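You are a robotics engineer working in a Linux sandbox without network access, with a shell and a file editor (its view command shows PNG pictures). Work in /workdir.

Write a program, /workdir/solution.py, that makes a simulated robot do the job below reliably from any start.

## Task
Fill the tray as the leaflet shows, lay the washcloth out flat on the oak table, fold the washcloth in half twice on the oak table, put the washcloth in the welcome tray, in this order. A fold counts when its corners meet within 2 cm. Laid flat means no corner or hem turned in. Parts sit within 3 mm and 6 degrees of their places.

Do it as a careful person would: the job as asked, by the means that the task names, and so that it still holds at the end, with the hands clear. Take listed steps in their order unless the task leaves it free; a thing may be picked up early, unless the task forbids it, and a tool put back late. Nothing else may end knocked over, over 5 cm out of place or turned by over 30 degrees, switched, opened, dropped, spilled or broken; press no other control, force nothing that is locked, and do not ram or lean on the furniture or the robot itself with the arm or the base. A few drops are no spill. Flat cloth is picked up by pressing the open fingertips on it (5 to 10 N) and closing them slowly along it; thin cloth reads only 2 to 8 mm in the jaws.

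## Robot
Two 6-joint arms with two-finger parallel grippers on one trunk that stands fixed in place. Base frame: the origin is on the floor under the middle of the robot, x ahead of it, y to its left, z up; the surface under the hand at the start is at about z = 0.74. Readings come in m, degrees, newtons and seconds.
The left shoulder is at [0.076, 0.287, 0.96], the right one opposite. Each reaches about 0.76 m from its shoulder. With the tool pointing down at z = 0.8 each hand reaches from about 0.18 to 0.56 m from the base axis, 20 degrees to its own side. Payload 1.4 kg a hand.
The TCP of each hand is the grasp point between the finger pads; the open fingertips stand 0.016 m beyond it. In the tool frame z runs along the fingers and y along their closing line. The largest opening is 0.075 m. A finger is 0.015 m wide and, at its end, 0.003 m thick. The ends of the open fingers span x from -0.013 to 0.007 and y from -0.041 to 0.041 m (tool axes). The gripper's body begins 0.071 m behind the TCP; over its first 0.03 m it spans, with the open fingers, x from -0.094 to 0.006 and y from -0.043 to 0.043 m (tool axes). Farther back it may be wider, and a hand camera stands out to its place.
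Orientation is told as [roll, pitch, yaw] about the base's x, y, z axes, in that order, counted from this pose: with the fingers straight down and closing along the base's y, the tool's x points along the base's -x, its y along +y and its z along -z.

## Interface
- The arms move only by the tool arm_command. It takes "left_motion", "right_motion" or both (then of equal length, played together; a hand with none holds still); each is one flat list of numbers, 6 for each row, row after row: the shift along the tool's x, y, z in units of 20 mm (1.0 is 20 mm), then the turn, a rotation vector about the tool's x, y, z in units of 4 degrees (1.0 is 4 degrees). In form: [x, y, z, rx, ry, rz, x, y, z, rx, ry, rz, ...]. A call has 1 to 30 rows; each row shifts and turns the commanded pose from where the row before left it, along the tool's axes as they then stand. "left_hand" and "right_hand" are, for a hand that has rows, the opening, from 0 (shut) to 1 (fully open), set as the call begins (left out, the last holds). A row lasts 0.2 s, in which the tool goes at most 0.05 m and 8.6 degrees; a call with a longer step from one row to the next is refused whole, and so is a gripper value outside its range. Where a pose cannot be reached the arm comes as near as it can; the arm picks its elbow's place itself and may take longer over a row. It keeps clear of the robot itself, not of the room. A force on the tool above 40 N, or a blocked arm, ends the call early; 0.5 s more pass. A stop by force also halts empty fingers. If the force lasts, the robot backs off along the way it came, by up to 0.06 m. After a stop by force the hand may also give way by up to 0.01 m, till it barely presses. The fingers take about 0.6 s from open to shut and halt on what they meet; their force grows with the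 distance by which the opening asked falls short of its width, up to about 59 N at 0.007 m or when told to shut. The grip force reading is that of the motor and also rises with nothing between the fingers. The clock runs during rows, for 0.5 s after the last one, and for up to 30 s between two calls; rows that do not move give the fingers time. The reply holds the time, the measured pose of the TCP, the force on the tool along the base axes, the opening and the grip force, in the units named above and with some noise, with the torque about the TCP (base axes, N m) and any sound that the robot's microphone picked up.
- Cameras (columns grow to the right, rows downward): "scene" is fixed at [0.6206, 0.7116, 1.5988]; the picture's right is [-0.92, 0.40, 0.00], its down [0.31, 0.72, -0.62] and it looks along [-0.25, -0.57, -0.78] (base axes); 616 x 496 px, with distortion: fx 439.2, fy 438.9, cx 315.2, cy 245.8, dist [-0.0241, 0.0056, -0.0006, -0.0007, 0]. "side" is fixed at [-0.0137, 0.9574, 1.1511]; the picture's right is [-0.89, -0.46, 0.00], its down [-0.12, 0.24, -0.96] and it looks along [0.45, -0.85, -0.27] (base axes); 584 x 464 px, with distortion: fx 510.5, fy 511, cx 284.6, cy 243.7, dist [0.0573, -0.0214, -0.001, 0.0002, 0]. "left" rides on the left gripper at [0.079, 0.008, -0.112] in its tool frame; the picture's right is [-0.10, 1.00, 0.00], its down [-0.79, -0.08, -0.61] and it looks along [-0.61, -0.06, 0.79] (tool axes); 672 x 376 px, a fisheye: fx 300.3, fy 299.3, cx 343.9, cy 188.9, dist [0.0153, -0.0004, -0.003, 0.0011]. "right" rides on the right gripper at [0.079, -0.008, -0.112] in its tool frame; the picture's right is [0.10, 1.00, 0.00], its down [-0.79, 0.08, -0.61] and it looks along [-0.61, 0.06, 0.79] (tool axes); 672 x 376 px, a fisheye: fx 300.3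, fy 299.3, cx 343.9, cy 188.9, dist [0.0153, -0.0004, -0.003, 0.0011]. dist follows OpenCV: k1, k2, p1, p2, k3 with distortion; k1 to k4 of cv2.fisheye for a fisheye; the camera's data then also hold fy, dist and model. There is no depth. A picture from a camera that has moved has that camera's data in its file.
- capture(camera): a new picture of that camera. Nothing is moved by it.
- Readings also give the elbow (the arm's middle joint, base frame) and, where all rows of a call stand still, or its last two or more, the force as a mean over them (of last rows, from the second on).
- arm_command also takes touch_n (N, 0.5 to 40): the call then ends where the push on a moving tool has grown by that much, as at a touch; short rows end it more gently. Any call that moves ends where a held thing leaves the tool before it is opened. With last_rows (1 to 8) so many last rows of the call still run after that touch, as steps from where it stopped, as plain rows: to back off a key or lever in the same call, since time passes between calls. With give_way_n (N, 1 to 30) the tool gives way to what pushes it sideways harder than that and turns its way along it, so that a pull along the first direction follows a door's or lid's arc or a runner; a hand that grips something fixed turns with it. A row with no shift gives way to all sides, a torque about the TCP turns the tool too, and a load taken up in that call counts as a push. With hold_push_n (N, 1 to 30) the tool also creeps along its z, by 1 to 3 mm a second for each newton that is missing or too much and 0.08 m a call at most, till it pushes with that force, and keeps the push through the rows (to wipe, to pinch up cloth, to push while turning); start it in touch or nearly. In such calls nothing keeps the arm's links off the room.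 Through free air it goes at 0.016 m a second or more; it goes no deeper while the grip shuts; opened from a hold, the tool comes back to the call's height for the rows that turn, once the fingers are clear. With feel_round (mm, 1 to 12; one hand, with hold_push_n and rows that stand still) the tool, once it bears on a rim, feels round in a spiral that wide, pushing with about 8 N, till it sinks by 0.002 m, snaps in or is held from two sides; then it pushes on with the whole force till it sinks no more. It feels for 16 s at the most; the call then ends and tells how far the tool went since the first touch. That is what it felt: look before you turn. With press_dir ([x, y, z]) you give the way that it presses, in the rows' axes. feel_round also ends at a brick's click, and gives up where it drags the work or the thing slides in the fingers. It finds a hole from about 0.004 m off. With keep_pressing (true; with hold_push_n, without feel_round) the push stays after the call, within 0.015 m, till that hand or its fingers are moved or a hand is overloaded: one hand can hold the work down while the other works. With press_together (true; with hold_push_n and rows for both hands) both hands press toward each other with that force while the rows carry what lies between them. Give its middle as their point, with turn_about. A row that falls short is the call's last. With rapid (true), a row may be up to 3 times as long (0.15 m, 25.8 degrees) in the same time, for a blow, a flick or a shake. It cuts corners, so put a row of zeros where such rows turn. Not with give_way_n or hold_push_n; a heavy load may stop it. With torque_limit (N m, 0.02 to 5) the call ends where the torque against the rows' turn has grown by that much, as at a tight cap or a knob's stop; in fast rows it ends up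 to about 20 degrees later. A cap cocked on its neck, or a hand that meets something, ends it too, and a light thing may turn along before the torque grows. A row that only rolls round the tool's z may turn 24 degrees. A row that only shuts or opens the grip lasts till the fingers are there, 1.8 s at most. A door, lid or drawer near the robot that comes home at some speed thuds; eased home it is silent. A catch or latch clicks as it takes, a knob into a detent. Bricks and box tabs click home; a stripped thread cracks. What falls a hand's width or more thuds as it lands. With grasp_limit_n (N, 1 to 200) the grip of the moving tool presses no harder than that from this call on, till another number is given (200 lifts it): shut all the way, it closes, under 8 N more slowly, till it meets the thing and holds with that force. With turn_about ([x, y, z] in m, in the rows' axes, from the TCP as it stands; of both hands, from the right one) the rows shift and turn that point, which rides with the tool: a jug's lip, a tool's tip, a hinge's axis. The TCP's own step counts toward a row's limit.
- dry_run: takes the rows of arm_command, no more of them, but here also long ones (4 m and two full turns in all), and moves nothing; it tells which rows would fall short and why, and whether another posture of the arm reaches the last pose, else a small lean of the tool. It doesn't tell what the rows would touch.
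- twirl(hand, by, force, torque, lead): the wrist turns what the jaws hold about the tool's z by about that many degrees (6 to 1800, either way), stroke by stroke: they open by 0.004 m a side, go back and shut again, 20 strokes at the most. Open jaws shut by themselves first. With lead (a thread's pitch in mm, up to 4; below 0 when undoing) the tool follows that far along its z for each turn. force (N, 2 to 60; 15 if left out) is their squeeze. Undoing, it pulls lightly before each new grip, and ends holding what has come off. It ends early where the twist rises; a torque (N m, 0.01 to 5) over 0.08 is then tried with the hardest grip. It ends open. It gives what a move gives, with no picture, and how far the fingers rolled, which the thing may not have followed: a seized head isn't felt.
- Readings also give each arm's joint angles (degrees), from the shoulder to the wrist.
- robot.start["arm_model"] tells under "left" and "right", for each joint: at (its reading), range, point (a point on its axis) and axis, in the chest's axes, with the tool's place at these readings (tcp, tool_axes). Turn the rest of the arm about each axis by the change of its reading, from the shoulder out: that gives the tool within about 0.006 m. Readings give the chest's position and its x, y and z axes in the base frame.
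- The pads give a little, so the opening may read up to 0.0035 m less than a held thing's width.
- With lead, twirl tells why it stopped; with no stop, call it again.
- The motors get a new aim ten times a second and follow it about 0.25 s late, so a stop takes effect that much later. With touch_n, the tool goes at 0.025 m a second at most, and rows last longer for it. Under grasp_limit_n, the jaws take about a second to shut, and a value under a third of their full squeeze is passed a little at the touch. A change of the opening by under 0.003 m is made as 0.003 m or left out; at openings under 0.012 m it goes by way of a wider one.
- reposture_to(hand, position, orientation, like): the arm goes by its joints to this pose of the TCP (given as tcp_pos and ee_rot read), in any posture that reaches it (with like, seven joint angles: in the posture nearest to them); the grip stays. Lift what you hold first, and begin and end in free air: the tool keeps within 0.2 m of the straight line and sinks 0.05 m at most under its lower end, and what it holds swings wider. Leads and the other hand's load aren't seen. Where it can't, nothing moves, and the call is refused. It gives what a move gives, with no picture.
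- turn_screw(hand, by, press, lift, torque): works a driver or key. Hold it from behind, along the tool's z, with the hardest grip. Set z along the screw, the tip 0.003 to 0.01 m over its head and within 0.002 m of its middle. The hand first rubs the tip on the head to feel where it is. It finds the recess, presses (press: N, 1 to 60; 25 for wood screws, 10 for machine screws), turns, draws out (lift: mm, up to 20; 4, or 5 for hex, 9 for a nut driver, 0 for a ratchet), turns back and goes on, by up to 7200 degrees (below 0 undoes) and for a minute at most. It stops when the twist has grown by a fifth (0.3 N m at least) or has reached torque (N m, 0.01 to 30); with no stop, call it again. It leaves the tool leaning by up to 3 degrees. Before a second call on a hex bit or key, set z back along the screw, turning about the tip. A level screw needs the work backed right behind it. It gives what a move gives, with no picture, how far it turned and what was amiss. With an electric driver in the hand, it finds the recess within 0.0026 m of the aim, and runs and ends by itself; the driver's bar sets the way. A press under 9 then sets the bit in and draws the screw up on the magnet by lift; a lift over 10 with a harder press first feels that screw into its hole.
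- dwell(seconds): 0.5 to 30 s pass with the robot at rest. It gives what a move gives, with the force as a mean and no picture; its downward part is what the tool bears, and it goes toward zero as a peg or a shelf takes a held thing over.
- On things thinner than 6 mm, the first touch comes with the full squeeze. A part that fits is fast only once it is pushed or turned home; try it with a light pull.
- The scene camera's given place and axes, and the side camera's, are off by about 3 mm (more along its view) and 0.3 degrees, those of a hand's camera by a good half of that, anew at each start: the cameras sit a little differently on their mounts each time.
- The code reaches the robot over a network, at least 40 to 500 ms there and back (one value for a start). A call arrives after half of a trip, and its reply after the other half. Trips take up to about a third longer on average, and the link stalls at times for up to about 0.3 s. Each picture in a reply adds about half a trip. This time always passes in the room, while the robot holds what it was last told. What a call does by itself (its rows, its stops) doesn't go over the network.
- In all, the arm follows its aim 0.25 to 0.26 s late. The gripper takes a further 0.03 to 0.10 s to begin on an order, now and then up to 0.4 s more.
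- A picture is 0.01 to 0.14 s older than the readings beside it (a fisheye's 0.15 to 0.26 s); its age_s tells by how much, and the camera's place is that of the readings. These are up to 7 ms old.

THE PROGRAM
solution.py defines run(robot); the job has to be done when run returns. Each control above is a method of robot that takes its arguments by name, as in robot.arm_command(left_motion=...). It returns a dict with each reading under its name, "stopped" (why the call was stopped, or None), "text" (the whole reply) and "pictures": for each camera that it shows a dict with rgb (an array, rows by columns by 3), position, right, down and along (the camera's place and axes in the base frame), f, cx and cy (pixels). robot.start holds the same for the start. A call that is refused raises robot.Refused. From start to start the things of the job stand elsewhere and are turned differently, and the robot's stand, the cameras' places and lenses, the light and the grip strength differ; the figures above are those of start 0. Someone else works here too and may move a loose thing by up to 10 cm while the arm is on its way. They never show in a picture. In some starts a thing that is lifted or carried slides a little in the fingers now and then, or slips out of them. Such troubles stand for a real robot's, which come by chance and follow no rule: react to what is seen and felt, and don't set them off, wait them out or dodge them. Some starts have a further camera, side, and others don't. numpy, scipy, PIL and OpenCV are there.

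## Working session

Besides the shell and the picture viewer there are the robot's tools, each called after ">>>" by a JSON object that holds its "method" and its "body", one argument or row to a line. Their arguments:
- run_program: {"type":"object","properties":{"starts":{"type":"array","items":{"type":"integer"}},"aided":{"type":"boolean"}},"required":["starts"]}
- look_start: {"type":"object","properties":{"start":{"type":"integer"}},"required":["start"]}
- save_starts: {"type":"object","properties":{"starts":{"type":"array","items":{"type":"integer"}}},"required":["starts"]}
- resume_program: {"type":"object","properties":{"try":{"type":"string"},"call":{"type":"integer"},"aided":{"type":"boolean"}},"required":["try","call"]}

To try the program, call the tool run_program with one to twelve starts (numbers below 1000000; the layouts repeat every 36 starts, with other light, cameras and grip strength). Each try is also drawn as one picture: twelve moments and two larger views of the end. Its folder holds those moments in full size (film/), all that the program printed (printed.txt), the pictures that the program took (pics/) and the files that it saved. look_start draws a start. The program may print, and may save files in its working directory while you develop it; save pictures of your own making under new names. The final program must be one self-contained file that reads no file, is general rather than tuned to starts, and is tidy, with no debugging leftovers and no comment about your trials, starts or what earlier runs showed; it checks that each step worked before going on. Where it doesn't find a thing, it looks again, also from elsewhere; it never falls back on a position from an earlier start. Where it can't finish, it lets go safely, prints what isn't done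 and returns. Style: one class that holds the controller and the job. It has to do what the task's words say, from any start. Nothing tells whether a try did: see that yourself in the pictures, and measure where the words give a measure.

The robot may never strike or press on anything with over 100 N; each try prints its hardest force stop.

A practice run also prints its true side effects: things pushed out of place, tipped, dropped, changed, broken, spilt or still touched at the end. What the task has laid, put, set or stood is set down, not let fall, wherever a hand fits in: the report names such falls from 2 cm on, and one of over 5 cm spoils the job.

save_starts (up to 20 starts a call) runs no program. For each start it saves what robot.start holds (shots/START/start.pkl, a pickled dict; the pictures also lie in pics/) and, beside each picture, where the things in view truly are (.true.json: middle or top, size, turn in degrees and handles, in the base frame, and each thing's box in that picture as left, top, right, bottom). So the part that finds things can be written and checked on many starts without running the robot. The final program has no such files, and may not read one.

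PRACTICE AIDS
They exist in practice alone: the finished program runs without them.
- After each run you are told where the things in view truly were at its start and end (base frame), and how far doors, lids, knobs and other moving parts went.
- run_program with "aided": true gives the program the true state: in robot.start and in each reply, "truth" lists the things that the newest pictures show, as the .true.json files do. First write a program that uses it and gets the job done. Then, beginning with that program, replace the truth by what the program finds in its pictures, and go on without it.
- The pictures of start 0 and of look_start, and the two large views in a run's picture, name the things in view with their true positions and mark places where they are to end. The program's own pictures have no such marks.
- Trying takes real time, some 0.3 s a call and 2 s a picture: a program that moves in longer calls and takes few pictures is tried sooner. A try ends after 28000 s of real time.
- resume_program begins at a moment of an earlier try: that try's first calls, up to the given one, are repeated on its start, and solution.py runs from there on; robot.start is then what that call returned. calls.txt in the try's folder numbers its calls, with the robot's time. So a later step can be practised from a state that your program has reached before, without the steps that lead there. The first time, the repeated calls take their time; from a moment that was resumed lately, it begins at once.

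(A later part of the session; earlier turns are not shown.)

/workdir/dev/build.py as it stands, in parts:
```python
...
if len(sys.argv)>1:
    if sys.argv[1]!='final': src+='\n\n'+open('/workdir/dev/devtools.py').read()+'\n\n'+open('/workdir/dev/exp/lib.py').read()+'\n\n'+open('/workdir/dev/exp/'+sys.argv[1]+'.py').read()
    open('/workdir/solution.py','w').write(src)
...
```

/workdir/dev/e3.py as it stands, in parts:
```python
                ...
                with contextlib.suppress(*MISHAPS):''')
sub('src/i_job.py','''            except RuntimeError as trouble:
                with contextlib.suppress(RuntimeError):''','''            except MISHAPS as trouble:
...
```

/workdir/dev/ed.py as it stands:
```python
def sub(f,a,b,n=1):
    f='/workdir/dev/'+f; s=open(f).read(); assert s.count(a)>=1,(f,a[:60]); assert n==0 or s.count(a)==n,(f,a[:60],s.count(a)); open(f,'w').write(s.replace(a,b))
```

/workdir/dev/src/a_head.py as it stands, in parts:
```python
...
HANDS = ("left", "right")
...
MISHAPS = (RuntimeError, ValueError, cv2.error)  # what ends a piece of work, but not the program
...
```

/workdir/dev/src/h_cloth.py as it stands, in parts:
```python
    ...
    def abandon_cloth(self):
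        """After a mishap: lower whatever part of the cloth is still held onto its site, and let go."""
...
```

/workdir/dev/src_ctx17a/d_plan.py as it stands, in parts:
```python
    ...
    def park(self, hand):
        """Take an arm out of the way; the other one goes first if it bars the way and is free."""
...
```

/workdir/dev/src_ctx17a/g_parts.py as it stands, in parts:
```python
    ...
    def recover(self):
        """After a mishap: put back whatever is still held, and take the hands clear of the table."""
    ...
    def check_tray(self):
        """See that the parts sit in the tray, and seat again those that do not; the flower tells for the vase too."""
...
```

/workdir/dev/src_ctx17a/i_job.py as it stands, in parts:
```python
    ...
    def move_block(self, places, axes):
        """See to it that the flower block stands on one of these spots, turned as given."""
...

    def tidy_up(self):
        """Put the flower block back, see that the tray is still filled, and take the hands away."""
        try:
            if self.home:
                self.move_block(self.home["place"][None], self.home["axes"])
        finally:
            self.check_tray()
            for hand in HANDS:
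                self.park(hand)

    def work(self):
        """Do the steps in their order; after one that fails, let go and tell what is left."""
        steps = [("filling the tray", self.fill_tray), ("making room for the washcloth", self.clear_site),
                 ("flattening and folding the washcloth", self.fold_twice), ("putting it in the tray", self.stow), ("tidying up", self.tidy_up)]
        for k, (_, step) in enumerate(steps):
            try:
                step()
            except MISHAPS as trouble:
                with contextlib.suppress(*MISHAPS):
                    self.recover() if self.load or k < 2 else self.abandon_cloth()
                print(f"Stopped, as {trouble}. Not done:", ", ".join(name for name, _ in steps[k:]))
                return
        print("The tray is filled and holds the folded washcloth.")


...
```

```bash
cd /workdir/dev; sed -n 330,645p src/g_parts.py
```

```text
        held = tool @ self.load["axes"]
        if PARTS[self.load["name"]]["square"]:
            tool = axes @ self.load["axes"].T
        else:
            tool = turn(np.cross(held[:, 2], axes[:, 2])) @ tool
        return place - tool @ self.load["place"], tool

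    def carry(self, hand, place, tool):
        """Bring the held part over a pose of the tool, and see that it is still in the jaws."""
        self.travel(hand, self.joints_for(hand, *self.clear_pose(hand, place, tool, below=self.hang())), step=0.03, below=self.hang())
        view = self.look(hand)
        self.check_load(view)
        return view

    def release(self, opening=0.0):
        """Open the jaws, at first barely so that they flick nothing, and take the hand away from what it held."""
        hand, name, width = self.load["hand"], self.load["name"], self.width(self.load["hand"])
        place, tool = self.pose(hand)
        self.note(name, *self.load_pose(place, tool))
        self.load = None
        self.busy.discard(hand)
        self.steer(hand, [(place + 0.3 * (self.goal(hand)[0] - place), tool)])
        for gap in (width + RELEASE, max(opening, width + 2 * RELEASE + 0.001)):
            self.hold_still([hand], 2, gap)
        self.steer(hand, [(self.goal(hand)[0] + 0.045 * self.retreat(tool), tool)], 0.012)
        view = self.look(hand)
        self.rise(hand)
        return view

    def rise(self, hand):
        """Take an empty hand above the clutter."""
        if self.room(hand, self.joints(hand), skip=["arm"]) < 0.005:
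            place, tool = self.goal(hand)
            self.steer(hand, [self.clear_pose(hand, place - 0.03 * UP, tool)])

    def withdraw(self, hands=HANDS):
        """Take empty hands above the clutter, by way of a step aside if they are in each other's way."""
        for hand in hands:
            for _ in range(3):
                try:
                    self.rise(hand)
                    break
                except RuntimeError:
                    self.step_aside(hand)

    def set_down(self, plan):
        """Stand or lay the held part on a level face; False if it is not seen to stay as it was put."""
        hand, name = plan["hand"], plan["name"]
        self.carry(hand, *self.tool_for(plan["place"], plan["axes"], plan["then"]))
        place, tool = self.tool_for(plan["place"], plan["axes"], plan["then"])
        self.steer(hand, [(place + 0.03 * UP, tool), (place + 0.015 * UP, tool), (place + 0.006 * UP, tool)], 0.025)
        self.sink(hand, self.pose(hand)[0][2] - place[2] + 0.002)
        view = self.release()
        self.note(name, spot(self.things[name]["place"], plan["place"][2]), plan["axes"])
        return self.track(view, name)

    def mouth(self, view, name):
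        """Where a picture shows the opening of a part's seat; None if it does not."""
        point = self.tray_points(spot(PARTS[name]["seat"], PARTS[name]["rim"]))
        if name == "flower":
            _, shift, depth = self.mark(view, "vase", *self.seat("vase"), 2.5 / size(point - view["place"]))
            return self.on_level(view, self.project(view, point) + shift, point[2]) if depth > MARKED else None
        fit = self.fit_to_tray(view, 1)
        return None if fit is None else self.on_level(view, self.project(fit, point), point[2])

    def line_up(self, helped):
        """Measure the held part against the opening under it, if helped also from the side; returns that opening."""
        hand, name = self.load["hand"], self.load["name"]
        view = self.look(hand)
        self.track_tray(view, spot(PARTS[name]["seat"], TRAY_TOP))
        mouth = self.mouth(view, name)
        if mouth is None or not self.check_load(view):
            raise RuntimeError(f"the {name} and its place are not to be made out")
        side = helped and self.observe([OTHER[hand]], self.patch(mouth, 0.04, mouth[2] + 0.005), 0.2, 52, [view], 1.2)
        seen = self.mouth(side, name) if side else None
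        if seen is not None:
            self.check_load(self.look(hand), dict(side, place=side["place"] + mouth - seen))
        return mouth

    def approach(self, hand, place, tool):
        """Come down to a pose with each joint turning the same way as ever, so that its friction and its play repeat."""
        q = self.joints_for(hand, place - 0.0035 * UP, tool)
        if self.play({hand: self.within_range(hand, q - np.outer((1, 1, 0.6, 0.25, 0), RUN_UP))}):
            raise RuntimeError(f"the {hand} arm was stopped over the tray")

    def home_in(self, hand, place, tool, point):
        """Approach a pose again and again, until a point of the tool is read to be there."""
        aim = place
        for gain in (0.9, 0.6, 0.5, 0.5, 0.5, 0):
            self.approach(hand, aim, tool)
            there, axes = self.pose(hand)
            miss = place + tool @ point - there - axes @ point
            self.say("   miss", miss * 1000)
            if size(miss[:2]) < 0.0008 and abs(miss[2]) < 0.0025:
                return
            aim = aim + gain * miss

    def sink(self, hand, depth):
        place, tool = self.goal(hand)
        self.steer(hand, [(place - depth * UP, tool)], 0.005)

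    def press_in(self, hand, level):
        """Let the tool creep down until its load bears; if that is above a level, feel round for the opening.

        A tool that points far forward cannot feel, as its wrist gives. Ending on a touch brings the command back to the tool.
        """
        down = (-UP @ self.aim[hand][1]).tolist()
        stopped = self.hold_still([hand], 12, hold_push_n=4, press_dir=down)
        self.say("   crept", (self.pose(hand)[0][2] - level) * 1000, stopped, self.true_offset(self.load["name"]))
        if self.pose(hand)[0][2] > level and down[2] > 0.85:
            stopped = self.hold_still([hand], 2, hold_push_n=8, feel_round=6, press_dir=down)
            self.say("   felt", (self.pose(hand)[0][2] - level) * 1000, stopped is not None, self.true_offset(self.load["name"]))
        if not stopped:
            self.move(hand, self.goal(hand)[0] - 0.025 * UP, step=0.001, touch_n=0.5)

    def insert(self, plan):
        """Lower the held part into its seat and let go; a part that stays on the rim is lifted and tried nearer and farther."""
        hand, name = plan["hand"], plan["name"]
        seat = np.array(PARTS[name]["seat"])
        rim, flip = spot(seat, PARTS[name]["rim"]), (plan["place"][2] - TABLE - seat[2]) * UP
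        spin = turn([0, 0, -self.tray[2]]) @ plan["axes"]

        def tool_at(point):
            return self.tool_for(point + flip, turn([0, 0, self.tray[2]]) @ spin, plan["then"])

        for _ in range(3):
            known = self.tray
            if not self.track_tray(self.carry(hand, *tool_at(self.tray_points(seat))), rim, 2):
                self.refind_tray()
            if size(self.tray[:2] - known[:2]) < 0.012:
                break
        mouth = self.tray_points(rim)
        for attempt, farther in enumerate(np.array([0, 0.0015, 0.005, -0.003, 0.008, -0.006]) * (0.4 if name == "flower" else 1)):
            self.steer(hand, [tool_at(mouth + 0.03 * UP)], 0.02)
            self.approach(hand, *tool_at(mouth + 0.015 * UP))
            mouth = self.line_up(attempt > 0 or name == "flower")
            place, tool = tool_at(mouth + 0.004 * UP)
            place -= (farther + GLOSS * (name == "vase")) * unit(spot(tool[:, 0], 0))
            self.home_in(hand, place, tool, self.load["place"])
            depth = min(rim[2] - seat[2], 0.01 if name == "flower" else 0.016, (place + TIP * tool[:, 2] - mouth)[2] - 0.008)
            if name == "vase" or attempt and "flask" in name:
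                self.press_in(hand, place[2] - 0.004 - depth / 2)
            else:
                self.sink(hand, self.pose(hand)[0][2] - place[2] + 0.017)
            found, axes, match = self.fit_load([self.look(hand)])
            miss = found - flip - mouth
            self.say("insert", name, attempt, "at", miss * 1000, np.degrees(np.arccos(abs(axes[2, 2]))), match)
            if miss[2] < -0.42 * depth and size(miss[:2]) < 0.007 + abs(farther) and abs(axes[2, 2]) > 0.98:
                break
            self.sink(hand, -0.025)
            self.check_load(self.look(hand))
        else:
            raise RuntimeError(f"the {name} does not go into its place")
        bottom = tool_at(self.tray_points(seat))[0][2]
        for _ in range(1 + (name == "flower")):
            if self.pose(hand)[0][2] > bottom + 0.0015:
                self.sink(hand, self.pose(hand)[0][2] - bottom + 0.001)
        self.say("left", self.pose(hand)[0][2] - bottom)
        return self.release(plan["opening"] - 0.004 if name == "flower" else 0)

    def inspect_seat(self, name, view=None):
        """Look for a part in or on its seat, upright or cocked, from two sides unless a given picture shows it home."""
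        place, axes = self.seat(name)
        if view is not None:
            self.note(name, *self.fit_part([view], name, place, axes, self.resting(name, axes, 0.001, 0.003), (14, 8, 4, 2.5, 2))[:2])
            if name != "flower" and self.sits(name) and self.shows([view], name, **self.things[name]):
                return True
            self.note(name, place, axes)
        views = []
        for slant, distance in ((55, 0.2), (25, 0.2), (45, 0.24), (35, 0.27), (30, 0.3)):
            view = len(views) < 2 and self.observe(HANDS, self.patch(place, 0.05, TABLE + 0.05), distance, slant, views, 1.0)
            view = view and self.fit_to_tray(view, 2)
            views += [view] * bool(view)
        mouth = spot(place, TABLE + PARTS[name]["rim"])
        starts = [(place, axes), (mouth, axes)] + [
            (place if name == "flower" else mouth - 0.004 * UP, turn(lean * toward(way)) @ axes)
            for lean in ((0.1,) if name == "flower" else (0.25, 0.5)) for way in range(0, 360, 45)]
        leeway = self.resting(name, axes, 0.002, 0.004) * [1, 1, 0.2 if name == "flower" else 1, 1, 1, 1]
        trials = [self.fit_part(views, name, *start, leeway, (14, 8, 4, 2.5, 2)) for start in starts]
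        found = max(trials, key=lambda trial: trial[2] + 0.05 * (trial is trials[0]))
        self.say("inspect", name, found[2], (found[0] - place) * 1000, np.degrees(np.arccos(found[1][2, 2])))
        self.things.pop(name, None)
        if self.shows(views, name, *found[:2]):
            self.note(name, *found[:2])
        return name in self.things

    def shows(self, views, name, place, axes, **_):
        """Whether pictures bear out a pose of a part."""
        depths = [self.mark(view, name, place, axes, 3)[2] for view in views if PARTS[name]["mark"]]
        if name == "vase" and max(depths, default=0) < MARKED:
            return False
        if name == "flower" and len(views) > 1 and min(depths) > 0.6 * MARKED:
            return True
        return self.fit_part(views, name, place, axes, self.resting(name, axes) / 10, (2,))[2] > FAIR

    def sits(self, name, tries=0):
        """Whether a part was last seen upright in its seat; the more tries it has taken, the more lean will do."""
        place, axes = self.seat(name)
        thing = self.things[name]
        off = self.middle(name) - place - axes @ PARTS[name]["balls"][:, :3].mean(0)
        return size(off[:2]) < 0.004 and abs(off[2]) < 0.005 and abs(thing["axes"][2, 2]) > np.cos(np.radians(min(3.6 + 0.3 * tries, 5.5)))

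    def recover(self):
        """After a mishap: put back whatever is still held, and take the hands clear of the table."""
        if self.load:
            hand, origin = self.load["hand"], self.load["origin"]
            self.clues = [self.pose(hand)[0], origin["place"]]
            if self.width(hand) > max(self.load["width"] / 2, 0.001):
                try:
                    self.sink(hand, -np.clip(TABLE + CLUTTER + self.hang() - self.goal(hand)[0][2], 0, None))
                    self.set_down(origin)
                except RuntimeError:
                    if self.load:
                        place, axes = self.load_pose(*self.goal(hand))
                        height = (place + PARTS[self.load["name"]]["mesh"] @ axes.T)[..., 2].min() - self.floor(place)
                        self.move(hand, self.goal(hand)[0] - max(height - 0.002, 0.001) * UP, step=0.008)
                        self.release()
        self.load = None
        self.busy.clear()
        self.withdraw()

    def choose(self, name, earlier=()):
        """The next plan for a part: to its seat if that is easy once the earlier parts are seated, else to the bay."""
        things = dict(self.things)
        for other in earlier:
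            self.note(other, *self.seat(other))
        direct = self.plan_to_seat(name)
        self.things = things
        if direct is not None and direct["cost"] < (5 if self.floor(self.middle(name)) > TABLE else 2.5):
            return direct
        return self.plan_to_bay(name) or direct

    def rake(self, name):
        """Push a part that is hard to grasp into easier reach with shut fingertips; False if no hand can."""
        thing, balls, count = self.things[name], PARTS[name]["balls"], 15000
        centres = thing["place"] + balls[:, :3] @ thing["axes"].T
        middle, best = np.average(centres, 0, balls[:, 3] ** 3), dict(cost=np.inf)
        for hand in HANDS:
            out = heading(middle - self.arm[hand]["base"])
            ways, heights = toward(self.dice.uniform(0, 360, count)), self.dice.uniform(0.007, 0.022, (count, 1))
            tools = facing(out + self.dice.uniform(-20, 20, count), self.dice.uniform(-70, 20, count))
            tools = tools @ turn(self.dice.uniform(-2, 2, (count, 1)) * UP)
            start = spot(middle, self.floor(middle)) + heights * UP - (balls[:, 3].max() + 0.017) * ways - TIP * tools[..., 2]
            path = start + np.array([0.04 * self.retreat(tools)] + [far * ways for far in (0, 0.018, 0.036, 0.053, 0.07)])
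            swept = centres + np.array([0.015, 0.03, 0.05])[:, None, None, None] * ways[:, None]
            free = (np.minimum(self.gap(swept, [name]), self.ground(swept + 0.012 * UP) + 0.01) - balls[:, 3]).min(-1)
            cost = abs(size((middle + 0.05 * ways - self.arm[hand]["base"])[:, :2]) - 0.35) + 0.03 * ramp(free, 0.02, -0.01).sum(0) + heights[:, 0]
            q = self.joints_for(hand, path, np.broadcast_to(tools, (6,) + tools.shape))
            some = np.flatnonzero(self.slack(hand, q).min(0) > 2)
            room = np.concatenate([self.room(hand, q[:2, some], 0, ["arm"], True), self.room(hand, q[2:, some], 0, [name, "arm"], True)]).min(0)
            for k in some[room > 0.003]:
                if cost[k] < best["cost"]:
                    best = dict(cost=cost[k], hand=hand, path=[(place, tools[k]) for place in path[:, k]])
        if "hand" not in best:
            return False
        hand, path = best["hand"], best["path"]
        self.say("rake", name, hand, best["cost"], path[1][0], path[-1][0] - path[1][0])
        self.park(OTHER[hand])
        self.travel(hand, self.joints_for(hand, *self.clear_pose(hand, *path[1], self.retreat(path[1][1]))), 0)
        self.steer(hand, path, 0.01)
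        self.rise(hand)
        self.see_block()
        return True

    def fill(self, name, earlier=()):
        """Get a part into its seat; while earlier parts are to come first, only to where they will not be in its way."""
        sure = name in self.things
        for attempt in range(self.patience):
            with self.attempt(self.recover):
                if not sure:
                    if attempt and not self.folded:
                        self.uncover(name)
                    self.search(name)
                if self.sits(name, attempt):
                    self.seated.append(name)
                    return self.note(name, *self.seat(name))
                plan, sure = self.choose(name, earlier), False
                awkward = plan is None or plan["cost"] > max(9 - attempt, 6)
                if earlier and (awkward or plan["final"]):
                    return
                if awkward and (self.unblock(name) or self.rake(name)) or plan is None:
                    continue
                self.say("plan", name, plan["final"], plan["hand"], plan["cost"], "pitch", np.degrees(np.arcsin(plan["then"][2, 0])), "yaw", heading(-plan["then"][:, 0]))
                if not self.take(plan):
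                    continue
                if plan["final"]:
                    sure = self.inspect_seat(name, self.insert(plan))
                    self.clues = [self.seat(name)[0]] * (not sure)
                else:
                    sure = self.set_down(plan)
        if not earlier:
            raise RuntimeError(f"the {name} is not in its place")

    def check_tray(self):
        """See that the parts sit in the tray, and seat again those that do not; the flower tells for the vase too."""
        self.refind_tray()
        view = self.observe(HANDS, self.patch(self.tray_points([0.1, 0, 0]), (0.04, 0.09), TABLE + 0.05), 0.25, 35)
        view = view and self.fit_to_tray(view, 2)
        for name in ORDER:
            if name != "vase":
                self.seated.remove(name)
                self.inspect_seat(name, view)
                self.fill(name)

    def fill_tray(self):
        """Seat all parts in the leaflet's order, having first fetched those that would be hard to take later."""
        self.survey()
        for k in range(len(ORDER) - 1, 0, -1):
            self.fill(ORDER[k], ORDER[:k])
        for name in ORDER:
            self.fill(name)
        self.check_tray()
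```

```bash
cd /workdir/dev; python3 - <<'E'
from ed import sub
sub('src/i_job.py','''    def tidy_up(self):
        """Put the flower block back, see that the tray is still filled, and take the hands away."""
        try:
            if self.home:
                self.move_block(self.home["place"][None], self.home["axes"])
        finally:
            self.check_tray()
            for hand in HANDS:
                self.park(hand)
''','''    def put_block_back(self):
        if self.home:
            self.move_block(self.home["place"][None], self.home["axes"])

    def stand_clear(self):
        for hand in HANDS:
            self.park(hand)
''')
sub('src/i_job.py','''        """Do the steps in their order; after one that fails, let go and tell what is left."""
        steps = [("filling the tray", self.fill_tray), ("making room for the washcloth", self.clear_site),
                 ("flattening and folding the washcloth", self.fold_twice), ("putting it in the tray", self.stow), ("tidying up", self.tidy_up)]
''','''        """Do the steps in their order; after one that fails, let go, tidy up and tell what is left."""
        steps = [("filling the tray", self.fill_tray), ("making room for the washcloth", self.clear_site),
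                 ("flattening and folding the washcloth", self.fold_twice), ("putting it in the tray", self.stow),
                 ("seeing to the flower block", self.put_block_back), ("checking the tray", self.check_tray), ("standing clear", self.stand_clear)]
''')
sub('src/i_job.py','''                with contextlib.suppress(*MISHAPS):
                    self.recover() if self.load or k < 2 else self.abandon_cloth()
''','''                for remedy in (self.recover if self.load or k < 2 else self.abandon_cloth, self.put_block_back, self.recover, self.stand_clear):
                    with contextlib.suppress(*MISHAPS):
                        remedy()
''')
sub('devtools.py','''    def tidy_up(self):
        self.tag = "tidy"
        return super().tidy_up()''','''    def put_block_back(self):
        self.tag = "tidy"
        return super().put_block_back()''')
E
sed -n 150,260p devtools.py; cat exp/lib.py | head -60; python3 build.py all
```

```text
    def own(self, p):
        t, tray = self.frames
        return self.tray_points((np.array(p, float) - spot(t["centre"], TABLE)) @ turn([0, 0, np.radians(t["yaw"] + 90)]), tray)

    def get_bearings(self):
        views = super().get_bearings()
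        self.frames = self.spy.truth["welcome tray"], self.tray.copy()
        return views

    def corners(self, camera="scene"):
        self.look(camera)
        return self.own(self.spy.truth["washcloth"]["own_corners"])

    def report(self, what, outline=None, *more):
        C = self.corners()
        if outline is not None:
            self.spy.log[-1].update(outline=outline, cloth_views=[v["n"] for v in self.cloth_views])
        self.spy.log[-1].update(report=what, corners=C)
        self.say(what, *more, "open", self.spy.truth["washcloth"]["lies_open"], "area", "" if outline is None else enclosed(outline) / CLOTH ** 2,
                 ((C - [0, 0, TABLE]) * 1000).round().astype(int).tolist())

    def state(self, hand, what=""):
        p, R = self.pose(hand)
        self.say(what, hand, "pos", p, "aim-read", (self.aim[hand][0] - self.reading(hand)[0]) * 1000, "F", np.array(self.now[hand + "_ft_force"]),
                 "w", self.width(hand) * 1000, "gf", self.now[hand + "_grip_force"], self.now["stopped"])

    def dump(self):
        state = {k: v for k, v in self.__dict__.items() if k not in ("robot", "spy", "notes", "now")}
        pickle.dump(dict(log=self.spy.log, state=state, start={k: v for k, v in self.spy.start.items()}), open("log.pkl", "wb"))
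        print("cpu", round(time.process_time()), "MB", __import__("resource").getrusage(0).ru_maxrss // 1024, "t", self.now["t"], "calls", self.spy.calls)

    def restore(self, run, call):
        old = pickle.load(open(f"/workdir/runs/{run}/log.pkl", "rb"))
        self.spy.start = old["start"]
        self.spy.truth = {}
        for key in ("arm", "mount", "flaw", "tray", "sightings", "first_truth", "oak", "backdrop", "frames"):
            if key in old["state"]:
                setattr(self, key, old["state"][key])
        self.__dict__.update([e for e in old["log"] if e["n"] <= call + 1 and "mind" in e][-1]["mind"] if "oak" in old["state"] else {})
        self.aim = dict([e for e in old["log"] if e["n"] <= call and "aim" in e][-1]["aim"])
        self.spy.log = [dict(e, kind="old " + e["kind"]) for e in old["log"] if e["n"] <= call]


def run(robot):
    if RESUME:
        first, now = pickle.load(open(f"/workdir/runs/{RESUME[0]}/log.pkl", "rb"))["start"], robot.start

        class Shim:
            start = first

            def __getattr__(self, name):
                return getattr(robot, name)
        keeper = Dev(Shim())
        keeper.now = now
        keeper.restore(*RESUME)
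        keeper.spy.calls = RESUME[1]
    else:
        keeper = Dev(robot)
    try:
        experiment(keeper)
    except Exception:
        print("\n".join(l for l in traceback.format_exc().splitlines() if not l.startswith("    "))[-500:])
    finally:
        keeper.dump()
def spread_of(H):
    C = H.corners()[:, :2]
    return (np.sort(size(C[:, None] - C)[np.triu_indices(4, 1)]) * 1000).round().astype(int)
```

>>> {"method": "run_program", "body": {
  "starts": [18,21,23,25,29,34,2,8,11,30,3,10],
  "aided": true
}}

```text
start 18: the program ran to its end; ended at 3597 s after 1461 calls; force stops 0; side effects: none; picture: runs/065_start18/film.png
truly, at the start (base frame, m): monoi flask middle [0.497, -0.441, 0.779], turned 42.0 degrees; lotion flask middle [0.261, -0.416, 0.779], turned -9.0 degrees; bath salts flask middle [0.669, -0.436, 0.779], turned 140.0 degrees; guest soap middle [0.665, -0.189, 0.752], turned -95.0 degrees; bud vase middle [0.492, 0.085, 0.764], turned 35.0 degrees; tiare flower middle [0.63, -0.285, 0.751], turned 50.0 degrees; washcloth middle [0.371, 0.01, 0.757], its own corners [[0.401, 0.106, 0.743], [0.41, 0.001, 0.743], [0.414, -0.13, 0.771], [0.243, 0.063, 0.743]], 38% lying open; oak table top [0.575, 0.275, 0.74], turned -90.0 degrees; welcome tray top [0.383, -0.275, 0.746], turned -90.0 degrees; welcome tray middle [0.43, -0.275, 0.751], turned -90.0 degrees; flower block middle [0.625, -0.045, 0.754], turned -90.0 degrees
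truly, at the end (base frame, m): monoi flask middle [0.552, -0.205, 0.785], turned 73.0 degrees; lotion flask middle [0.552, -0.252, 0.785], turned 61.0 degrees; bath salts flask middle [0.553, -0.298, 0.785], turned 151.0 degrees; guest soap middle [0.506, -0.273, 0.764], turned -90.0 degrees; bud vase middle [0.552, -0.344, 0.77], turned 1.0 degrees; tiare flower middle [0.552, -0.342, 0.791], turned 156.0 degrees; washcloth middle [0.39, -0.255, 0.76], its own corners [[0.456, -0.204, 0.773], [0.458, -0.172, 0.772], [0.458, -0.185, 0.763], [0.457, -0.192, 0.766]], 25% lying open; oak table top [0.575, 0.275, 0.74], turned -90.0 degrees; welcome tray top [0.383, -0.275, 0.746], turned -90.0 degrees; orange t-shirt middle [0.462, 0.499, 0.766], its own corners (two of the hem, then the upper outer ends) [[0.48, 0.491, 0.741], [0.446, 0.549, 0.741], [0.424, 0.586, 0.745], [0.529, 0.426, 0.741]], the middle of its top edge [0.462, 0.614, 0.741], 24% lying open; welcome tray middle [0.43, -0.274, 0.751], turned -90.0 degrees
parts [1 0 0 0] [ 0 -1  0  0] [1 0 0 0] [0 0 0 0] [0 2 0 0] [1 1 0 0] t 724 folded 14 t 3506 stowed 32 The tray is filled and holds the folded washcloth.
cpu 178 MB 304 t 3596.3 calls 1461

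start 21: the program ran to its end; ended at 924 s after 530 calls; force stops 0; side effects: none; picture: runs/065_start21/film.png
truly, at the start (base frame, m): monoi flask middle [0.354, -0.338, 0.779], turned 60.0 degrees; lotion flask middle [0.236, -0.332, 0.779], turned 129.0 degrees; bath salts flask middle [0.299, -0.319, 0.779], turned -20.0 degrees; guest soap middle [0.505, -0.346, 0.752], turned 2.0 degrees; bud vase middle [0.59, -0.09, 0.764], turned -80.0 degrees; tiare flower middle [0.507, 0.144, 0.751], turned 0.0 degrees; washcloth middle [0.374, 0.174, 0.761], its own corners [[0.387, 0.26, 0.743], [0.393, 0.159, 0.742], [0.442, 0.064, 0.744], [0.297, 0.241, 0.756]], 25% lying open; oak table top [0.525, 0.375, 0.74], turned -90.0 degrees; welcome tray top [0.333, -0.175, 0.746], turned -90.0 degrees; flower block middle [0.468, 0.135, 0.754], turned -72.0 degrees; welcome tray middle [0.38, -0.175, 0.751], turned -90.0 degrees
truly, at the end (base frame, m): monoi flask middle [0.507, -0.105, 0.785], turned 90.0 degrees; lotion flask middle [0.504, -0.153, 0.785], turned -164.0 degrees; bath salts flask middle [0.502, -0.199, 0.785], turned 14.0 degrees; guest soap middle [0.457, -0.174, 0.764], turned -93.0 degrees; bud vase middle [0.501, -0.246, 0.77], turned -149.0 degrees; tiare flower middle [0.503, -0.245, 0.792], turned 101.0 degrees; washcloth middle [0.337, -0.168, 0.759], its own corners [[0.41, -0.102, 0.749], [0.408, -0.109, 0.773], [0.412, -0.099, 0.763], [0.407, -0.099, 0.755]], 26% lying open; oak table top [0.525, 0.375, 0.74], turned -90.0 degrees; welcome tray top [0.335, -0.169, 0.746], turned -92.0 degrees; orange t-shirt middle [0.412, 0.599, 0.766], its own corners (two of the hem, then the upper outer ends) [[0.43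, 0.591, 0.741], [0.396, 0.65, 0.741], [0.374, 0.686, 0.745], [0.479, 0.526, 0.741]], the middle of its top edge [0.412, 0.714, 0.741], 24% lying open
parts [1 0 0 0] [-1 -1  0  0] [-1  0  0  0] [ 0 -1  0  0] [2 0 1 2] [0 0 0 0] t 384 folded 10 t 781 stowed 11 The tray is filled and holds the folded washcloth.
cpu 73 MB 259 t 924.4 calls 530

start 23: the program ran to its end; ended at 899 s after 475 calls; force stops 0; side effects: none; picture: runs/065_start23/film.png
truly, at the start (base frame, m): monoi flask middle [0.622, -0.462, 0.779], turned 75.0 degrees; lotion flask middle [0.294, -0.433, 0.779], turned 157.0 degrees; bath salts flask middle [0.364, -0.47, 0.779], turned -92.0 degrees; guest soap middle [0.497, -0.451, 0.752], turned -54.0 degrees; bud vase middle [0.622, -0.408, 0.764], turned 75.0 degrees; tiare flower middle [0.607, -0.273, 0.751], turned 124.0 degrees; washcloth middle [0.409, 0.052, 0.76], its own corners [[0.408, 0.149, 0.743], [0.444, 0.053, 0.743], [0.449, 0.0, 0.782], [0.292, 0.087, 0.743]], 32% lying open; oak table top [0.575, 0.275, 0.74], turned -90.0 degrees; welcome tray top [0.383, -0.275, 0.746], turned -90.0 degrees; welcome tray middle [0.43, -0.275, 0.751], turned -90.0 degrees; flower block middle [0.625, -0.045, 0.754], turned -90.0 degrees
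truly, at the end (base frame, m): monoi flask middle [0.557, -0.204, 0.785], turned 108.0 degrees; lotion flask middle [0.555, -0.251, 0.785], turned -154.0 degrees; bath salts flask middle [0.554, -0.298, 0.785], turned -65.0 degrees; guest soap middle [0.508, -0.272, 0.764], turned -91.0 degrees; bud vase middle [0.552, -0.343, 0.77], turned 84.0 degrees; tiare flower middle [0.553, -0.342, 0.791], turned 107.0 degrees; washcloth middle [0.396, -0.263, 0.759], its own corners [[0.461, -0.189, 0.75], [0.46, -0.196, 0.776], [0.46, -0.187, 0.766], [0.461, -0.187, 0.756]], 26% lying open; oak table top [0.575, 0.275, 0.74], turned -90.0 degrees; welcome tray top [0.386, -0.27, 0.746], turned -91.0 degrees; orange t-shirt middle [0.462, 0.499, 0.766], its own corners (two of the hem, then the upper outer ends) [[0.48, 0.491, 0.741], [0.446, 0.549, 0.741], [0.424, 0.586, 0.745], [0.529, 0.426, 0.741]], the middle of its top edge [0.462, 0.614, 0.741], 24% lying open; welcome tray middle [0.433, -0.271, 0.751], turned -91.0 degrees
parts [ 1 -1  0  0] [ 0 -1  0  0] [-1 -1  0  0] [-2  0  0  0] [-1  1  0  0] [0 0 0 0] t 533 folded 14 t 817 stowed 9 The tray is filled and holds the folded washcloth.
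cpu 60 MB 256 t 898.5 calls 475

start 25: the program ran to its end; ended at 765 s after 411 calls; force stops 0; side effects: none; picture: runs/065_start25/film.png
truly, at the start (base frame, m): monoi flask middle [0.6, -0.364, 0.779], turned 65.0 degrees; lotion flask middle [0.309, -0.466, 0.779], turned -155.0 degrees; bath salts flask middle [0.241, -0.426, 0.779], turned -19.0 degrees; guest soap middle [0.586, -0.286, 0.752], turned 10.0 degrees; bud vase middle [0.61, -0.138, 0.764], turned -24.0 degrees; tiare flower middle [0.517, 0.066, 0.751], turned 10.0 degrees; washcloth middle [0.326, -0.02, 0.759], its own corners [[0.339, 0.073, 0.743], [0.351, -0.035, 0.743], [0.37, -0.167, 0.758], [0.204, 0.021, 0.743]], 36% lying open; oak table top [0.525, 0.275, 0.74], turned -90.0 degrees; welcome tray top [0.333, -0.275, 0.746], turned -90.0 degrees; welcome tray middle [0.38, -0.275, 0.751], turned -90.0 degrees; flower block middle [0.575, -0.045, 0.754], turned -90.0 degrees
truly, at the end (base frame, m): monoi flask middle [0.501, -0.204, 0.785], turned 92.0 degrees; lotion flask middle [0.502, -0.252, 0.785], turned -115.0 degrees; bath salts flask middle [0.501, -0.299, 0.785], turned -39.0 degrees; guest soap middle [0.456, -0.275, 0.764], turned 90.0 degrees; bud vase middle [0.501, -0.344, 0.77], turned -35.0 degrees; tiare flower middle [0.502, -0.344, 0.791], turned 95.0 degrees; washcloth middle [0.339, -0.275, 0.76], its own corners [[0.383, -0.185, 0.749], [0.383, -0.195, 0.773], [0.382, -0.186, 0.763], [0.377, -0.186, 0.756]], 24% lying open; oak table top [0.525, 0.275, 0.74], turned -90.0 degrees; welcome tray top [0.333, -0.275, 0.746], turned -90.0 degrees; orange t-shirt middle [0.412, 0.499, 0.766], its own corners (two of the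 hem, then the upper outer ends) [[0.43, 0.491, 0.741], [0.396, 0.55, 0.741], [0.374, 0.586, 0.745], [0.479, 0.426, 0.741]], the middle of its top edge [0.412, 0.614, 0.741], 24% lying open; welcome tray middle [0.38, -0.275, 0.751], turned -90.0 degrees
parts [-1  1  0  0] [0 0 0 0] [-1  0  0  0] [-1  1  0  0] [0 1 0 0] [1 0 0 0] t 443 folded 10 t 686 stowed 11 The tray is filled and holds the folded washcloth.
cpu 61 MB 255 t 764.5 calls 411

start 29: the program ran to its end; ended at 847 s after 485 calls; force stops 0; side effects: none; picture: runs/065_start29/film.png
truly, at the start (base frame, m): monoi flask middle [0.623, -0.389, 0.779], turned -180.0 degrees; lotion flask middle [0.388, -0.426, 0.779], turned 112.0 degrees; bath salts flask middle [0.28, -0.368, 0.779], turned -68.0 degrees; guest soap middle [0.419, -0.065, 0.752], turned -24.0 degrees; bud vase middle [0.634, -0.056, 0.764], turned -173.0 degrees; tiare flower middle [0.57, 0.11, 0.751], turned 137.0 degrees; washcloth middle [0.338, 0.081, 0.761], its own corners [[0.358, 0.179, 0.743], [0.371, 0.073, 0.743], [0.374, 0.024, 0.784], [0.234, 0.138, 0.743]], 31% lying open; oak table top [0.575, 0.325, 0.74], turned -90.0 degrees; welcome tray top [0.383, -0.225, 0.746], turned -90.0 degrees; welcome tray middle [0.43, -0.225, 0.751], turned -90.0 degrees; flower block middle [0.625, 0.005, 0.754], turned -90.0 degrees
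truly, at the end (base frame, m): monoi flask middle [0.551, -0.154, 0.785], turned -155.0 degrees; lotion flask middle [0.553, -0.201, 0.785], turned 133.0 degrees; bath salts flask middle [0.551, -0.248, 0.785], turned -11.0 degrees; guest soap middle [0.505, -0.224, 0.764], turned -90.0 degrees; bud vase middle [0.552, -0.295, 0.77], turned 169.0 degrees; tiare flower middle [0.553, -0.294, 0.791], turned -106.0 degrees; washcloth middle [0.393, -0.223, 0.759], its own corners [[0.439, -0.136, 0.762], [0.441, -0.147, 0.771], [0.44, -0.136, 0.749], [0.439, -0.134, 0.756]], 25% lying open; oak table top [0.575, 0.325, 0.74], turned -90.0 degrees; welcome tray top [0.383, -0.225, 0.746], turned -90.0 degrees; orange t-shirt middle [0.462, 0.549, 0.766], its own corners (two of the hem, then the upper outer ends) [[0.48, 0.541, 0.741], [0.446, 0.599, 0.741], [0.424, 0.636, 0.745], [0.529, 0.476, 0.741]], the middle of its top edge [0.462, 0.664, 0.741], 24% lying open; welcome tray middle [0.43, -0.225, 0.751], turned -90.0 degrees
parts [-1  1  0  0] [1 1 0 0] [-1  1  0  0] [0 0 0 0] [1 1 0 0] [0 1 0 0] t 406 folded 16 t 770 stowed 13 The tray is filled and holds the folded washcloth.
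cpu 70 MB 256 t 847.2 calls 485

start 34: the program ran to its end; ended at 958 s after 497 calls; force stops 0; side effects: none; picture: runs/065_start34/film.png
truly, at the start (base frame, m): monoi flask middle [0.479, -0.466, 0.779], turned -12.0 degrees; lotion flask middle [0.283, -0.438, 0.779], turned -149.0 degrees; bath salts flask middle [0.342, -0.415, 0.779], turned -97.0 degrees; guest soap middle [0.606, -0.442, 0.752], turned 31.0 degrees; bud vase middle [0.646, -0.318, 0.764], turned -63.0 degrees; tiare flower middle [0.647, -0.25, 0.751], turned -142.0 degrees; washcloth middle [0.349, 0.058, 0.761], its own corners [[0.364, 0.147, 0.743], [0.37, 0.046, 0.743], [0.421, -0.054, 0.743], [0.283, 0.127, 0.753]], 26% lying open; oak table top [0.575, 0.275, 0.74], turned -90.0 degrees; welcome tray top [0.383, -0.275, 0.746], turned -90.0 degrees; welcome tray middle [0.43, -0.275, 0.751], turned -90.0 degrees; flower block middle [0.625, -0.045, 0.754], turned -90.0 degrees
truly, at the end (base frame, m): monoi flask middle [0.552, -0.204, 0.785], turned 20.0 degrees; lotion flask middle [0.552, -0.251, 0.785], turned -105.0 degrees; bath salts flask middle [0.552, -0.299, 0.785], turned -78.0 degrees; guest soap middle [0.506, -0.275, 0.764], turned 90.0 degrees; bud vase middle [0.551, -0.345, 0.77], turned -69.0 degrees; tiare flower middle [0.551, -0.344, 0.791], turned 124.0 degrees; washcloth middle [0.388, -0.279, 0.761], its own corners [[0.448, -0.236, 0.774], [0.46, -0.228, 0.765], [0.461, -0.217, 0.758], [0.462, -0.193, 0.749]], 26% lying open; oak table top [0.575, 0.275, 0.74], turned -90.0 degrees; welcome tray top [0.383, -0.274, 0.746], turned -90.0 degrees; orange t-shirt middle [0.462, 0.499, 0.766], its own corners (two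 of the hem, then the upper outer ends) [[0.48, 0.491, 0.741], [0.446, 0.549, 0.741], [0.424, 0.586, 0.745], [0.529, 0.426, 0.741]], the middle of its top edge [0.462, 0.614, 0.741], 24% lying open; welcome tray middle [0.43, -0.274, 0.751], turned -90.0 degrees
parts [0 0 0 0] [0 0 0 0] [ 0 -1  0  0] [-1 -1  0  0] [-1  0  0  0] [ 1 -1  0  0] t 484 folded 19 t 839 stowed 45 The tray is filled and holds the folded washcloth.
cpu 67 MB 255 t 957.6 calls 497

start 2: the program ran to its end; ended at 592 s after 376 calls; force stops 0; side effects: none; picture: runs/065_start2/film.png
truly, at the start (base frame, m): monoi flask middle [0.57, -0.413, 0.779], turned -4.0 degrees; lotion flask middle [0.284, -0.101, 0.779], turned 36.0 degrees; bath salts flask middle [0.321, -0.497, 0.779], turned 110.0 degrees; guest soap middle [0.409, -0.483, 0.752], turned -86.0 degrees; bud vase middle [0.503, -0.156, 0.764], turned 74.0 degrees; tiare flower middle [0.622, -0.193, 0.751], turned -72.0 degrees; washcloth middle [0.376, -0.016, 0.758], its own corners [[0.353, 0.076, 0.743], [0.408, -0.004, 0.743], [0.492, -0.113, 0.743], [0.249, -0.022, 0.743]], 34% lying open; oak table top [0.525, 0.225, 0.74], turned -90.0 degrees; welcome tray top [0.333, -0.325, 0.746], turned -90.0 degrees; welcome tray middle [0.38, -0.325, 0.751], turned -90.0 degrees; flower block middle [0.575, -0.095, 0.754], turned -90.0 degrees
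truly, at the end (base frame, m): monoi flask middle [0.501, -0.255, 0.785], turned 14.0 degrees; lotion flask middle [0.501, -0.301, 0.785], turned -24.0 degrees; bath salts flask middle [0.502, -0.349, 0.785], turned 150.0 degrees; guest soap middle [0.455, -0.325, 0.764], turned -90.0 degrees; bud vase middle [0.501, -0.395, 0.77], turned 56.0 degrees; tiare flower middle [0.501, -0.395, 0.791], turned 124.0 degrees; washcloth middle [0.344, -0.317, 0.759], its own corners [[0.409, -0.245, 0.75], [0.411, -0.253, 0.771], [0.41, -0.244, 0.766], [0.418, -0.245, 0.757]], 26% lying open; oak table top [0.525, 0.225, 0.74], turned -90.0 degrees; welcome tray top [0.333, -0.324, 0.746], turned -90.0 degrees; orange t-shirt middle [0.412, 0.449, 0.766], its own corners (two of the hem, then the upper outer ends) [[0.43, 0.441, 0.741], [0.396, 0.5, 0.741], [0.374, 0.536, 0.745], [0.479, 0.376, 0.741]], the middle of its top edge [0.412, 0.564, 0.741], 24% lying open; welcome tray middle [0.38, -0.324, 0.751], turned -90.0 degrees
parts [-1 -1  0  0] [-1  0  0  0] [ 0 -1  0  0] [-1 -1  0  0] [-1 -1  0  0] [ 0 -1  0  0] t 343 folded 13 t 516 stowed 11 The tray is filled and holds the folded washcloth.
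cpu 55 MB 260 t 592.5 calls 376

start 8: the program ran to its end; ended at 700 s after 405 calls; force stops 0; side effects: none; picture: runs/065_start8/film.png
truly, at the start (base frame, m): monoi flask middle [0.472, -0.442, 0.779], turned 16.0 degrees; lotion flask middle [0.346, -0.471, 0.779], turned 74.0 degrees; bath salts flask middle [0.276, -0.444, 0.779], turned -56.0 degrees; guest soap middle [0.658, -0.44, 0.752], turned -83.0 degrees; bud vase middle [0.571, -0.329, 0.764], turned -10.0 degrees; tiare flower middle [0.508, -0.021, 0.751], turned -173.0 degrees; washcloth middle [0.312, -0.011, 0.76], its own corners [[0.323, 0.085, 0.743], [0.355, -0.013, 0.743], [0.377, -0.137, 0.771], [0.192, 0.027, 0.743]], 35% lying open; oak table top [0.525, 0.275, 0.74], turned -90.0 degrees; welcome tray top [0.333, -0.275, 0.746], turned -90.0 degrees; flower block middle [0.575, -0.045, 0.754], turned -90.0 degrees; welcome tray middle [0.38, -0.275, 0.751], turned -90.0 degrees
truly, at the end (base frame, m): monoi flask middle [0.501, -0.204, 0.785], turned 46.0 degrees; lotion flask middle [0.502, -0.252, 0.785], turned 103.0 degrees; bath salts flask middle [0.501, -0.298, 0.785], turned 5.0 degrees; guest soap middle [0.455, -0.275, 0.764], turned -89.0 degrees; bud vase middle [0.501, -0.346, 0.77], turned -17.0 degrees; tiare flower middle [0.501, -0.345, 0.791], turned 160.0 degrees; washcloth middle [0.34, -0.276, 0.759], its own corners [[0.405, -0.202, 0.757], [0.408, -0.206, 0.749], [0.412, -0.214, 0.768], [0.412, -0.202, 0.763]], 25% lying open; oak table top [0.525, 0.275, 0.74], turned -90.0 degrees; welcome tray top [0.333, -0.275, 0.746], turned -90.0 degrees; orange t-shirt middle [0.412, 0.499, 0.766], its own corners (two of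 the hem, then the upper outer ends) [[0.43, 0.491, 0.741], [0.396, 0.55, 0.741], [0.374, 0.586, 0.745], [0.479, 0.426, 0.741]], the middle of its top edge [0.412, 0.614, 0.741], 24% lying open; welcome tray middle [0.38, -0.275, 0.751], turned -90.0 degrees
parts [-1  1  0  0] [0 0 0 0] [-1  1  0  0] [-1 -1  0  0] [-1  0  0  0] [0 0 0 0] t 388 folded 16 t 635 stowed 14 The tray is filled and holds the folded washcloth.
cpu 62 MB 254 t 699.8 calls 405

start 11: the program ran to its end; ended at 1052 s after 572 calls; force stops 1, the hardest at 40 N; side effects: none; picture: runs/065_start11/film.png
truly, at the start (base frame, m): monoi flask middle [0.467, -0.387, 0.779], turned -178.0 degrees; lotion flask middle [0.309, -0.372, 0.779], turned 171.0 degrees; bath salts flask middle [0.617, -0.367, 0.779], turned -23.0 degrees; guest soap middle [0.585, -0.244, 0.752], turned -172.0 degrees; bud vase middle [0.555, 0.098, 0.764], turned 54.0 degrees; tiare flower middle [0.586, -0.145, 0.751], turned -169.0 degrees; washcloth middle [0.324, 0.032, 0.761], its own corners [[0.337, 0.119, 0.743], [0.343, 0.019, 0.742], [0.397, -0.079, 0.744], [0.25, 0.1, 0.756]], 26% lying open; oak table top [0.525, 0.325, 0.74], turned -90.0 degrees; welcome tray top [0.333, -0.225, 0.746], turned -90.0 degrees; flower block middle [0.575, 0.005, 0.754], turned -90.0 degrees; welcome tray middle [0.38, -0.225, 0.751], turned -90.0 degrees
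truly, at the end (base frame, m): monoi flask middle [0.501, -0.159, 0.785], turned -148.0 degrees; lotion flask middle [0.5, -0.205, 0.785], turned -160.0 degrees; bath salts flask middle [0.5, -0.252, 0.785], turned -11.0 degrees; guest soap middle [0.453, -0.228, 0.764], turned 90.0 degrees; bud vase middle [0.501, -0.298, 0.77], turned 13.0 degrees; tiare flower middle [0.501, -0.297, 0.791], turned 149.0 degrees; washcloth middle [0.336, -0.212, 0.759], its own corners [[0.403, -0.138, 0.757], [0.404, -0.138, 0.769], [0.404, -0.151, 0.773], [0.405, -0.137, 0.749]], 25% lying open; oak table top [0.525, 0.325, 0.74], turned -90.0 degrees; welcome tray top [0.332, -0.228, 0.746], turned -90.0 degrees; orange t-shirt middle [0.412, 0.549, 0.766], its own corners (two of the hem, then the upper outer ends) [[0.43, 0.541, 0.741], [0.396, 0.6, 0.741], [0.374, 0.636, 0.745], [0.478, 0.476, 0.741]], the middle of its top edge [0.412, 0.664, 0.741], 24% lying open; welcome tray middle [0.379, -0.228, 0.751], turned -90.0 degrees
parts [0 1 0 0] [-1  1  0  0] [0 0 0 0] [1 0 0 0] [1 1 0 0] [-1  0  0  0] t 655 folded 15 t 973 stowed 14 The tray is filled and holds the folded washcloth.
cpu 79 MB 291 t 1051.8 calls 572

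start 30: the program ran to its end; ended at 903 s after 520 calls; force stops 0; side effects: none; picture: runs/065_start30/film.png
truly, at the start (base frame, m): monoi flask middle [0.348, -0.405, 0.779], turned -178.0 degrees; lotion flask middle [0.551, -0.401, 0.779], turned 168.0 degrees; bath salts flask middle [0.418, -0.397, 0.779], turned -116.0 degrees; guest soap middle [0.633, -0.366, 0.752], turned -3.0 degrees; bud vase middle [0.546, -0.01, 0.764], turned 103.0 degrees; tiare flower middle [0.643, 0.043, 0.751], turned -57.0 degrees; washcloth middle [0.398, 0.013, 0.759], its own corners [[0.409, 0.109, 0.743], [0.432, 0.004, 0.743], [0.449, -0.06, 0.771], [0.286, 0.062, 0.743]], 33% lying open; oak table top [0.575, 0.325, 0.74], turned -90.0 degrees; welcome tray top [0.383, -0.225, 0.746], turned -90.0 degrees; welcome tray middle [0.43, -0.225, 0.751], turned -90.0 degrees; flower block middle [0.585, 0.061, 0.754], turned -71.0 degrees
truly, at the end (base frame, m): monoi flask middle [0.551, -0.156, 0.785], turned -138.0 degrees; lotion flask middle [0.551, -0.201, 0.785], turned 177.0 degrees; bath salts flask middle [0.552, -0.248, 0.785], turned -96.0 degrees; guest soap middle [0.506, -0.226, 0.764], turned -90.0 degrees; bud vase middle [0.552, -0.294, 0.77], turned 75.0 degrees; tiare flower middle [0.552, -0.295, 0.791], turned 155.0 degrees; washcloth middle [0.386, -0.221, 0.76], its own corners [[0.437, -0.144, 0.749], [0.446, -0.144, 0.777], [0.436, -0.13, 0.761], [0.435, -0.145, 0.755]], 26% lying open; oak table top [0.575, 0.325, 0.74], turned -90.0 degrees; welcome tray top [0.383, -0.225, 0.746], turned -90.0 degrees; orange t-shirt middle [0.462, 0.549, 0.766], its own corners (two of the hem, then the upper outer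 ends) [[0.48, 0.541, 0.741], [0.446, 0.599, 0.741], [0.424, 0.636, 0.745], [0.529, 0.476, 0.741]], the middle of its top edge [0.462, 0.664, 0.741], 24% lying open; welcome tray middle [0.43, -0.225, 0.751], turned -90.0 degrees
parts [-1 -1  0  0] [-1  1  0  0] [0 1 0 0] [0 1 0 0] [0 0 0 0] [ 1 -1  0  0] t 510 folded 16 t 801 stowed 17 The tray is filled and holds the folded washcloth.
cpu 68 MB 247 t 903.3 calls 520

start 3: the program ran to its end; ended at 859 s after 469 calls; force stops 0; side effects: none; picture: runs/065_start3/film.png
truly, at the start (base frame, m): monoi flask middle [0.4, -0.434, 0.779], turned -123.0 degrees; lotion flask middle [0.262, -0.445, 0.779], turned -99.0 degrees; bath salts flask middle [0.325, -0.434, 0.779], turned -59.0 degrees; guest soap middle [0.528, -0.428, 0.752], turned -97.0 degrees; bud vase middle [0.577, -0.147, 0.764], turned 54.0 degrees; tiare flower middle [0.489, 0.011, 0.751], turned -36.0 degrees; washcloth middle [0.308, 0.011, 0.76], its own corners [[0.263, 0.103, 0.743], [0.347, 0.028, 0.743], [0.437, -0.069, 0.764], [0.189, -0.02, 0.743]], 35% lying open; oak table top [0.525, 0.275, 0.74], turned -90.0 degrees; welcome tray top [0.333, -0.275, 0.746], turned -90.0 degrees; flower block middle [0.53, -0.051, 0.754], turned -88.0 degrees; welcome tray middle [0.38, -0.275, 0.751], turned -90.0 degrees
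truly, at the end (base frame, m): monoi flask middle [0.502, -0.206, 0.785], turned -86.0 degrees; lotion flask middle [0.502, -0.252, 0.785], turned -43.0 degrees; bath salts flask middle [0.502, -0.299, 0.785], turned -33.0 degrees; guest soap middle [0.457, -0.275, 0.764], turned -90.0 degrees; bud vase middle [0.502, -0.346, 0.77], turned 45.0 degrees; tiare flower middle [0.503, -0.344, 0.791], turned 16.0 degrees; washcloth middle [0.344, -0.272, 0.76], its own corners [[0.413, -0.198, 0.749], [0.407, -0.205, 0.771], [0.405, -0.194, 0.765], [0.408, -0.197, 0.758]], 26% lying open; oak table top [0.525, 0.275, 0.74], turned -90.0 degrees; welcome tray top [0.334, -0.276, 0.746], turned -90.0 degrees; orange t-shirt middle [0.412, 0.499, 0.766], its own corners (two of the hem, then the upper outer ends) [[0.43, 0.491, 0.741], [0.396, 0.55, 0.741], [0.374, 0.586, 0.745], [0.479, 0.426, 0.741]], the middle of its top edge [0.412, 0.614, 0.741], 24% lying open; welcome tray middle [0.381, -0.276, 0.751], turned -90.0 degrees
parts [-1  0  0  0] [-1  1  0  0] [-1  1  0  0] [0 0 0 0] [1 2 1 4] [1 1 0 0] t 449 folded 13 t 689 stowed 11 The tray is filled and holds the folded washcloth.
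cpu 57 MB 262 t 858.9 calls 469

start 10: the program ran to its end; ended at 768 s after 441 calls; force stops 0; side effects: none; picture: runs/065_start10/film.png
truly, at the start (base frame, m): monoi flask middle [0.596, -0.223, 0.779], turned -72.0 degrees; lotion flask middle [0.248, -0.447, 0.779], turned 32.0 degrees; bath salts flask middle [0.323, -0.42, 0.779], turned -36.0 degrees; guest soap middle [0.487, -0.435, 0.752], turned -148.0 degrees; bud vase middle [0.497, 0.078, 0.764], turned 65.0 degrees; tiare flower middle [0.575, -0.072, 0.751], turned -88.0 degrees; washcloth middle [0.326, -0.012, 0.757], its own corners [[0.288, 0.078, 0.743], [0.358, 0.004, 0.743], [0.441, -0.105, 0.784], [0.2, -0.035, 0.743]], 36% lying open; oak table top [0.525, 0.275, 0.74], turned -90.0 degrees; welcome tray top [0.333, -0.275, 0.746], turned -90.0 degrees; welcome tray middle [0.38, -0.275, 0.751], turned -90.0 degrees; flower block middle [0.551, -0.034, 0.754], turned -126.0 degrees
truly, at the end (base frame, m): monoi flask middle [0.501, -0.205, 0.785], turned -69.0 degrees; lotion flask middle [0.502, -0.251, 0.785], turned 101.0 degrees; bath salts flask middle [0.502, -0.299, 0.785], turned -6.0 degrees; guest soap middle [0.456, -0.276, 0.764], turned -89.0 degrees; bud vase middle [0.503, -0.346, 0.77], turned 18.0 degrees; tiare flower middle [0.503, -0.345, 0.791], turned 122.0 degrees; washcloth middle [0.335, -0.271, 0.76], its own corners [[0.395, -0.195, 0.749], [0.394, -0.2, 0.77], [0.39, -0.191, 0.766], [0.399, -0.196, 0.755]], 25% lying open; oak table top [0.525, 0.275, 0.74], turned -90.0 degrees; welcome tray top [0.333, -0.276, 0.746], turned -90.0 degrees; orange t-shirt middle [0.412, 0.499, 0.766], its own corners (two of the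 hem, then the upper outer ends) [[0.43, 0.491, 0.741], [0.396, 0.55, 0.741], [0.374, 0.586, 0.745], [0.479, 0.426, 0.741]], the middle of its top edge [0.412, 0.614, 0.741], 24% lying open; welcome tray middle [0.38, -0.276, 0.751], turned -90.0 degrees
parts [-1  1  0  0] [0 2 0 0] [0 1 0 0] [1 0 0 0] [1 1 0 0] [1 0 0 0] t 380 folded 15 t 664 stowed 10 The tray is filled and holds the folded washcloth.
cpu 57 MB 258 t 767.6 calls 441
```

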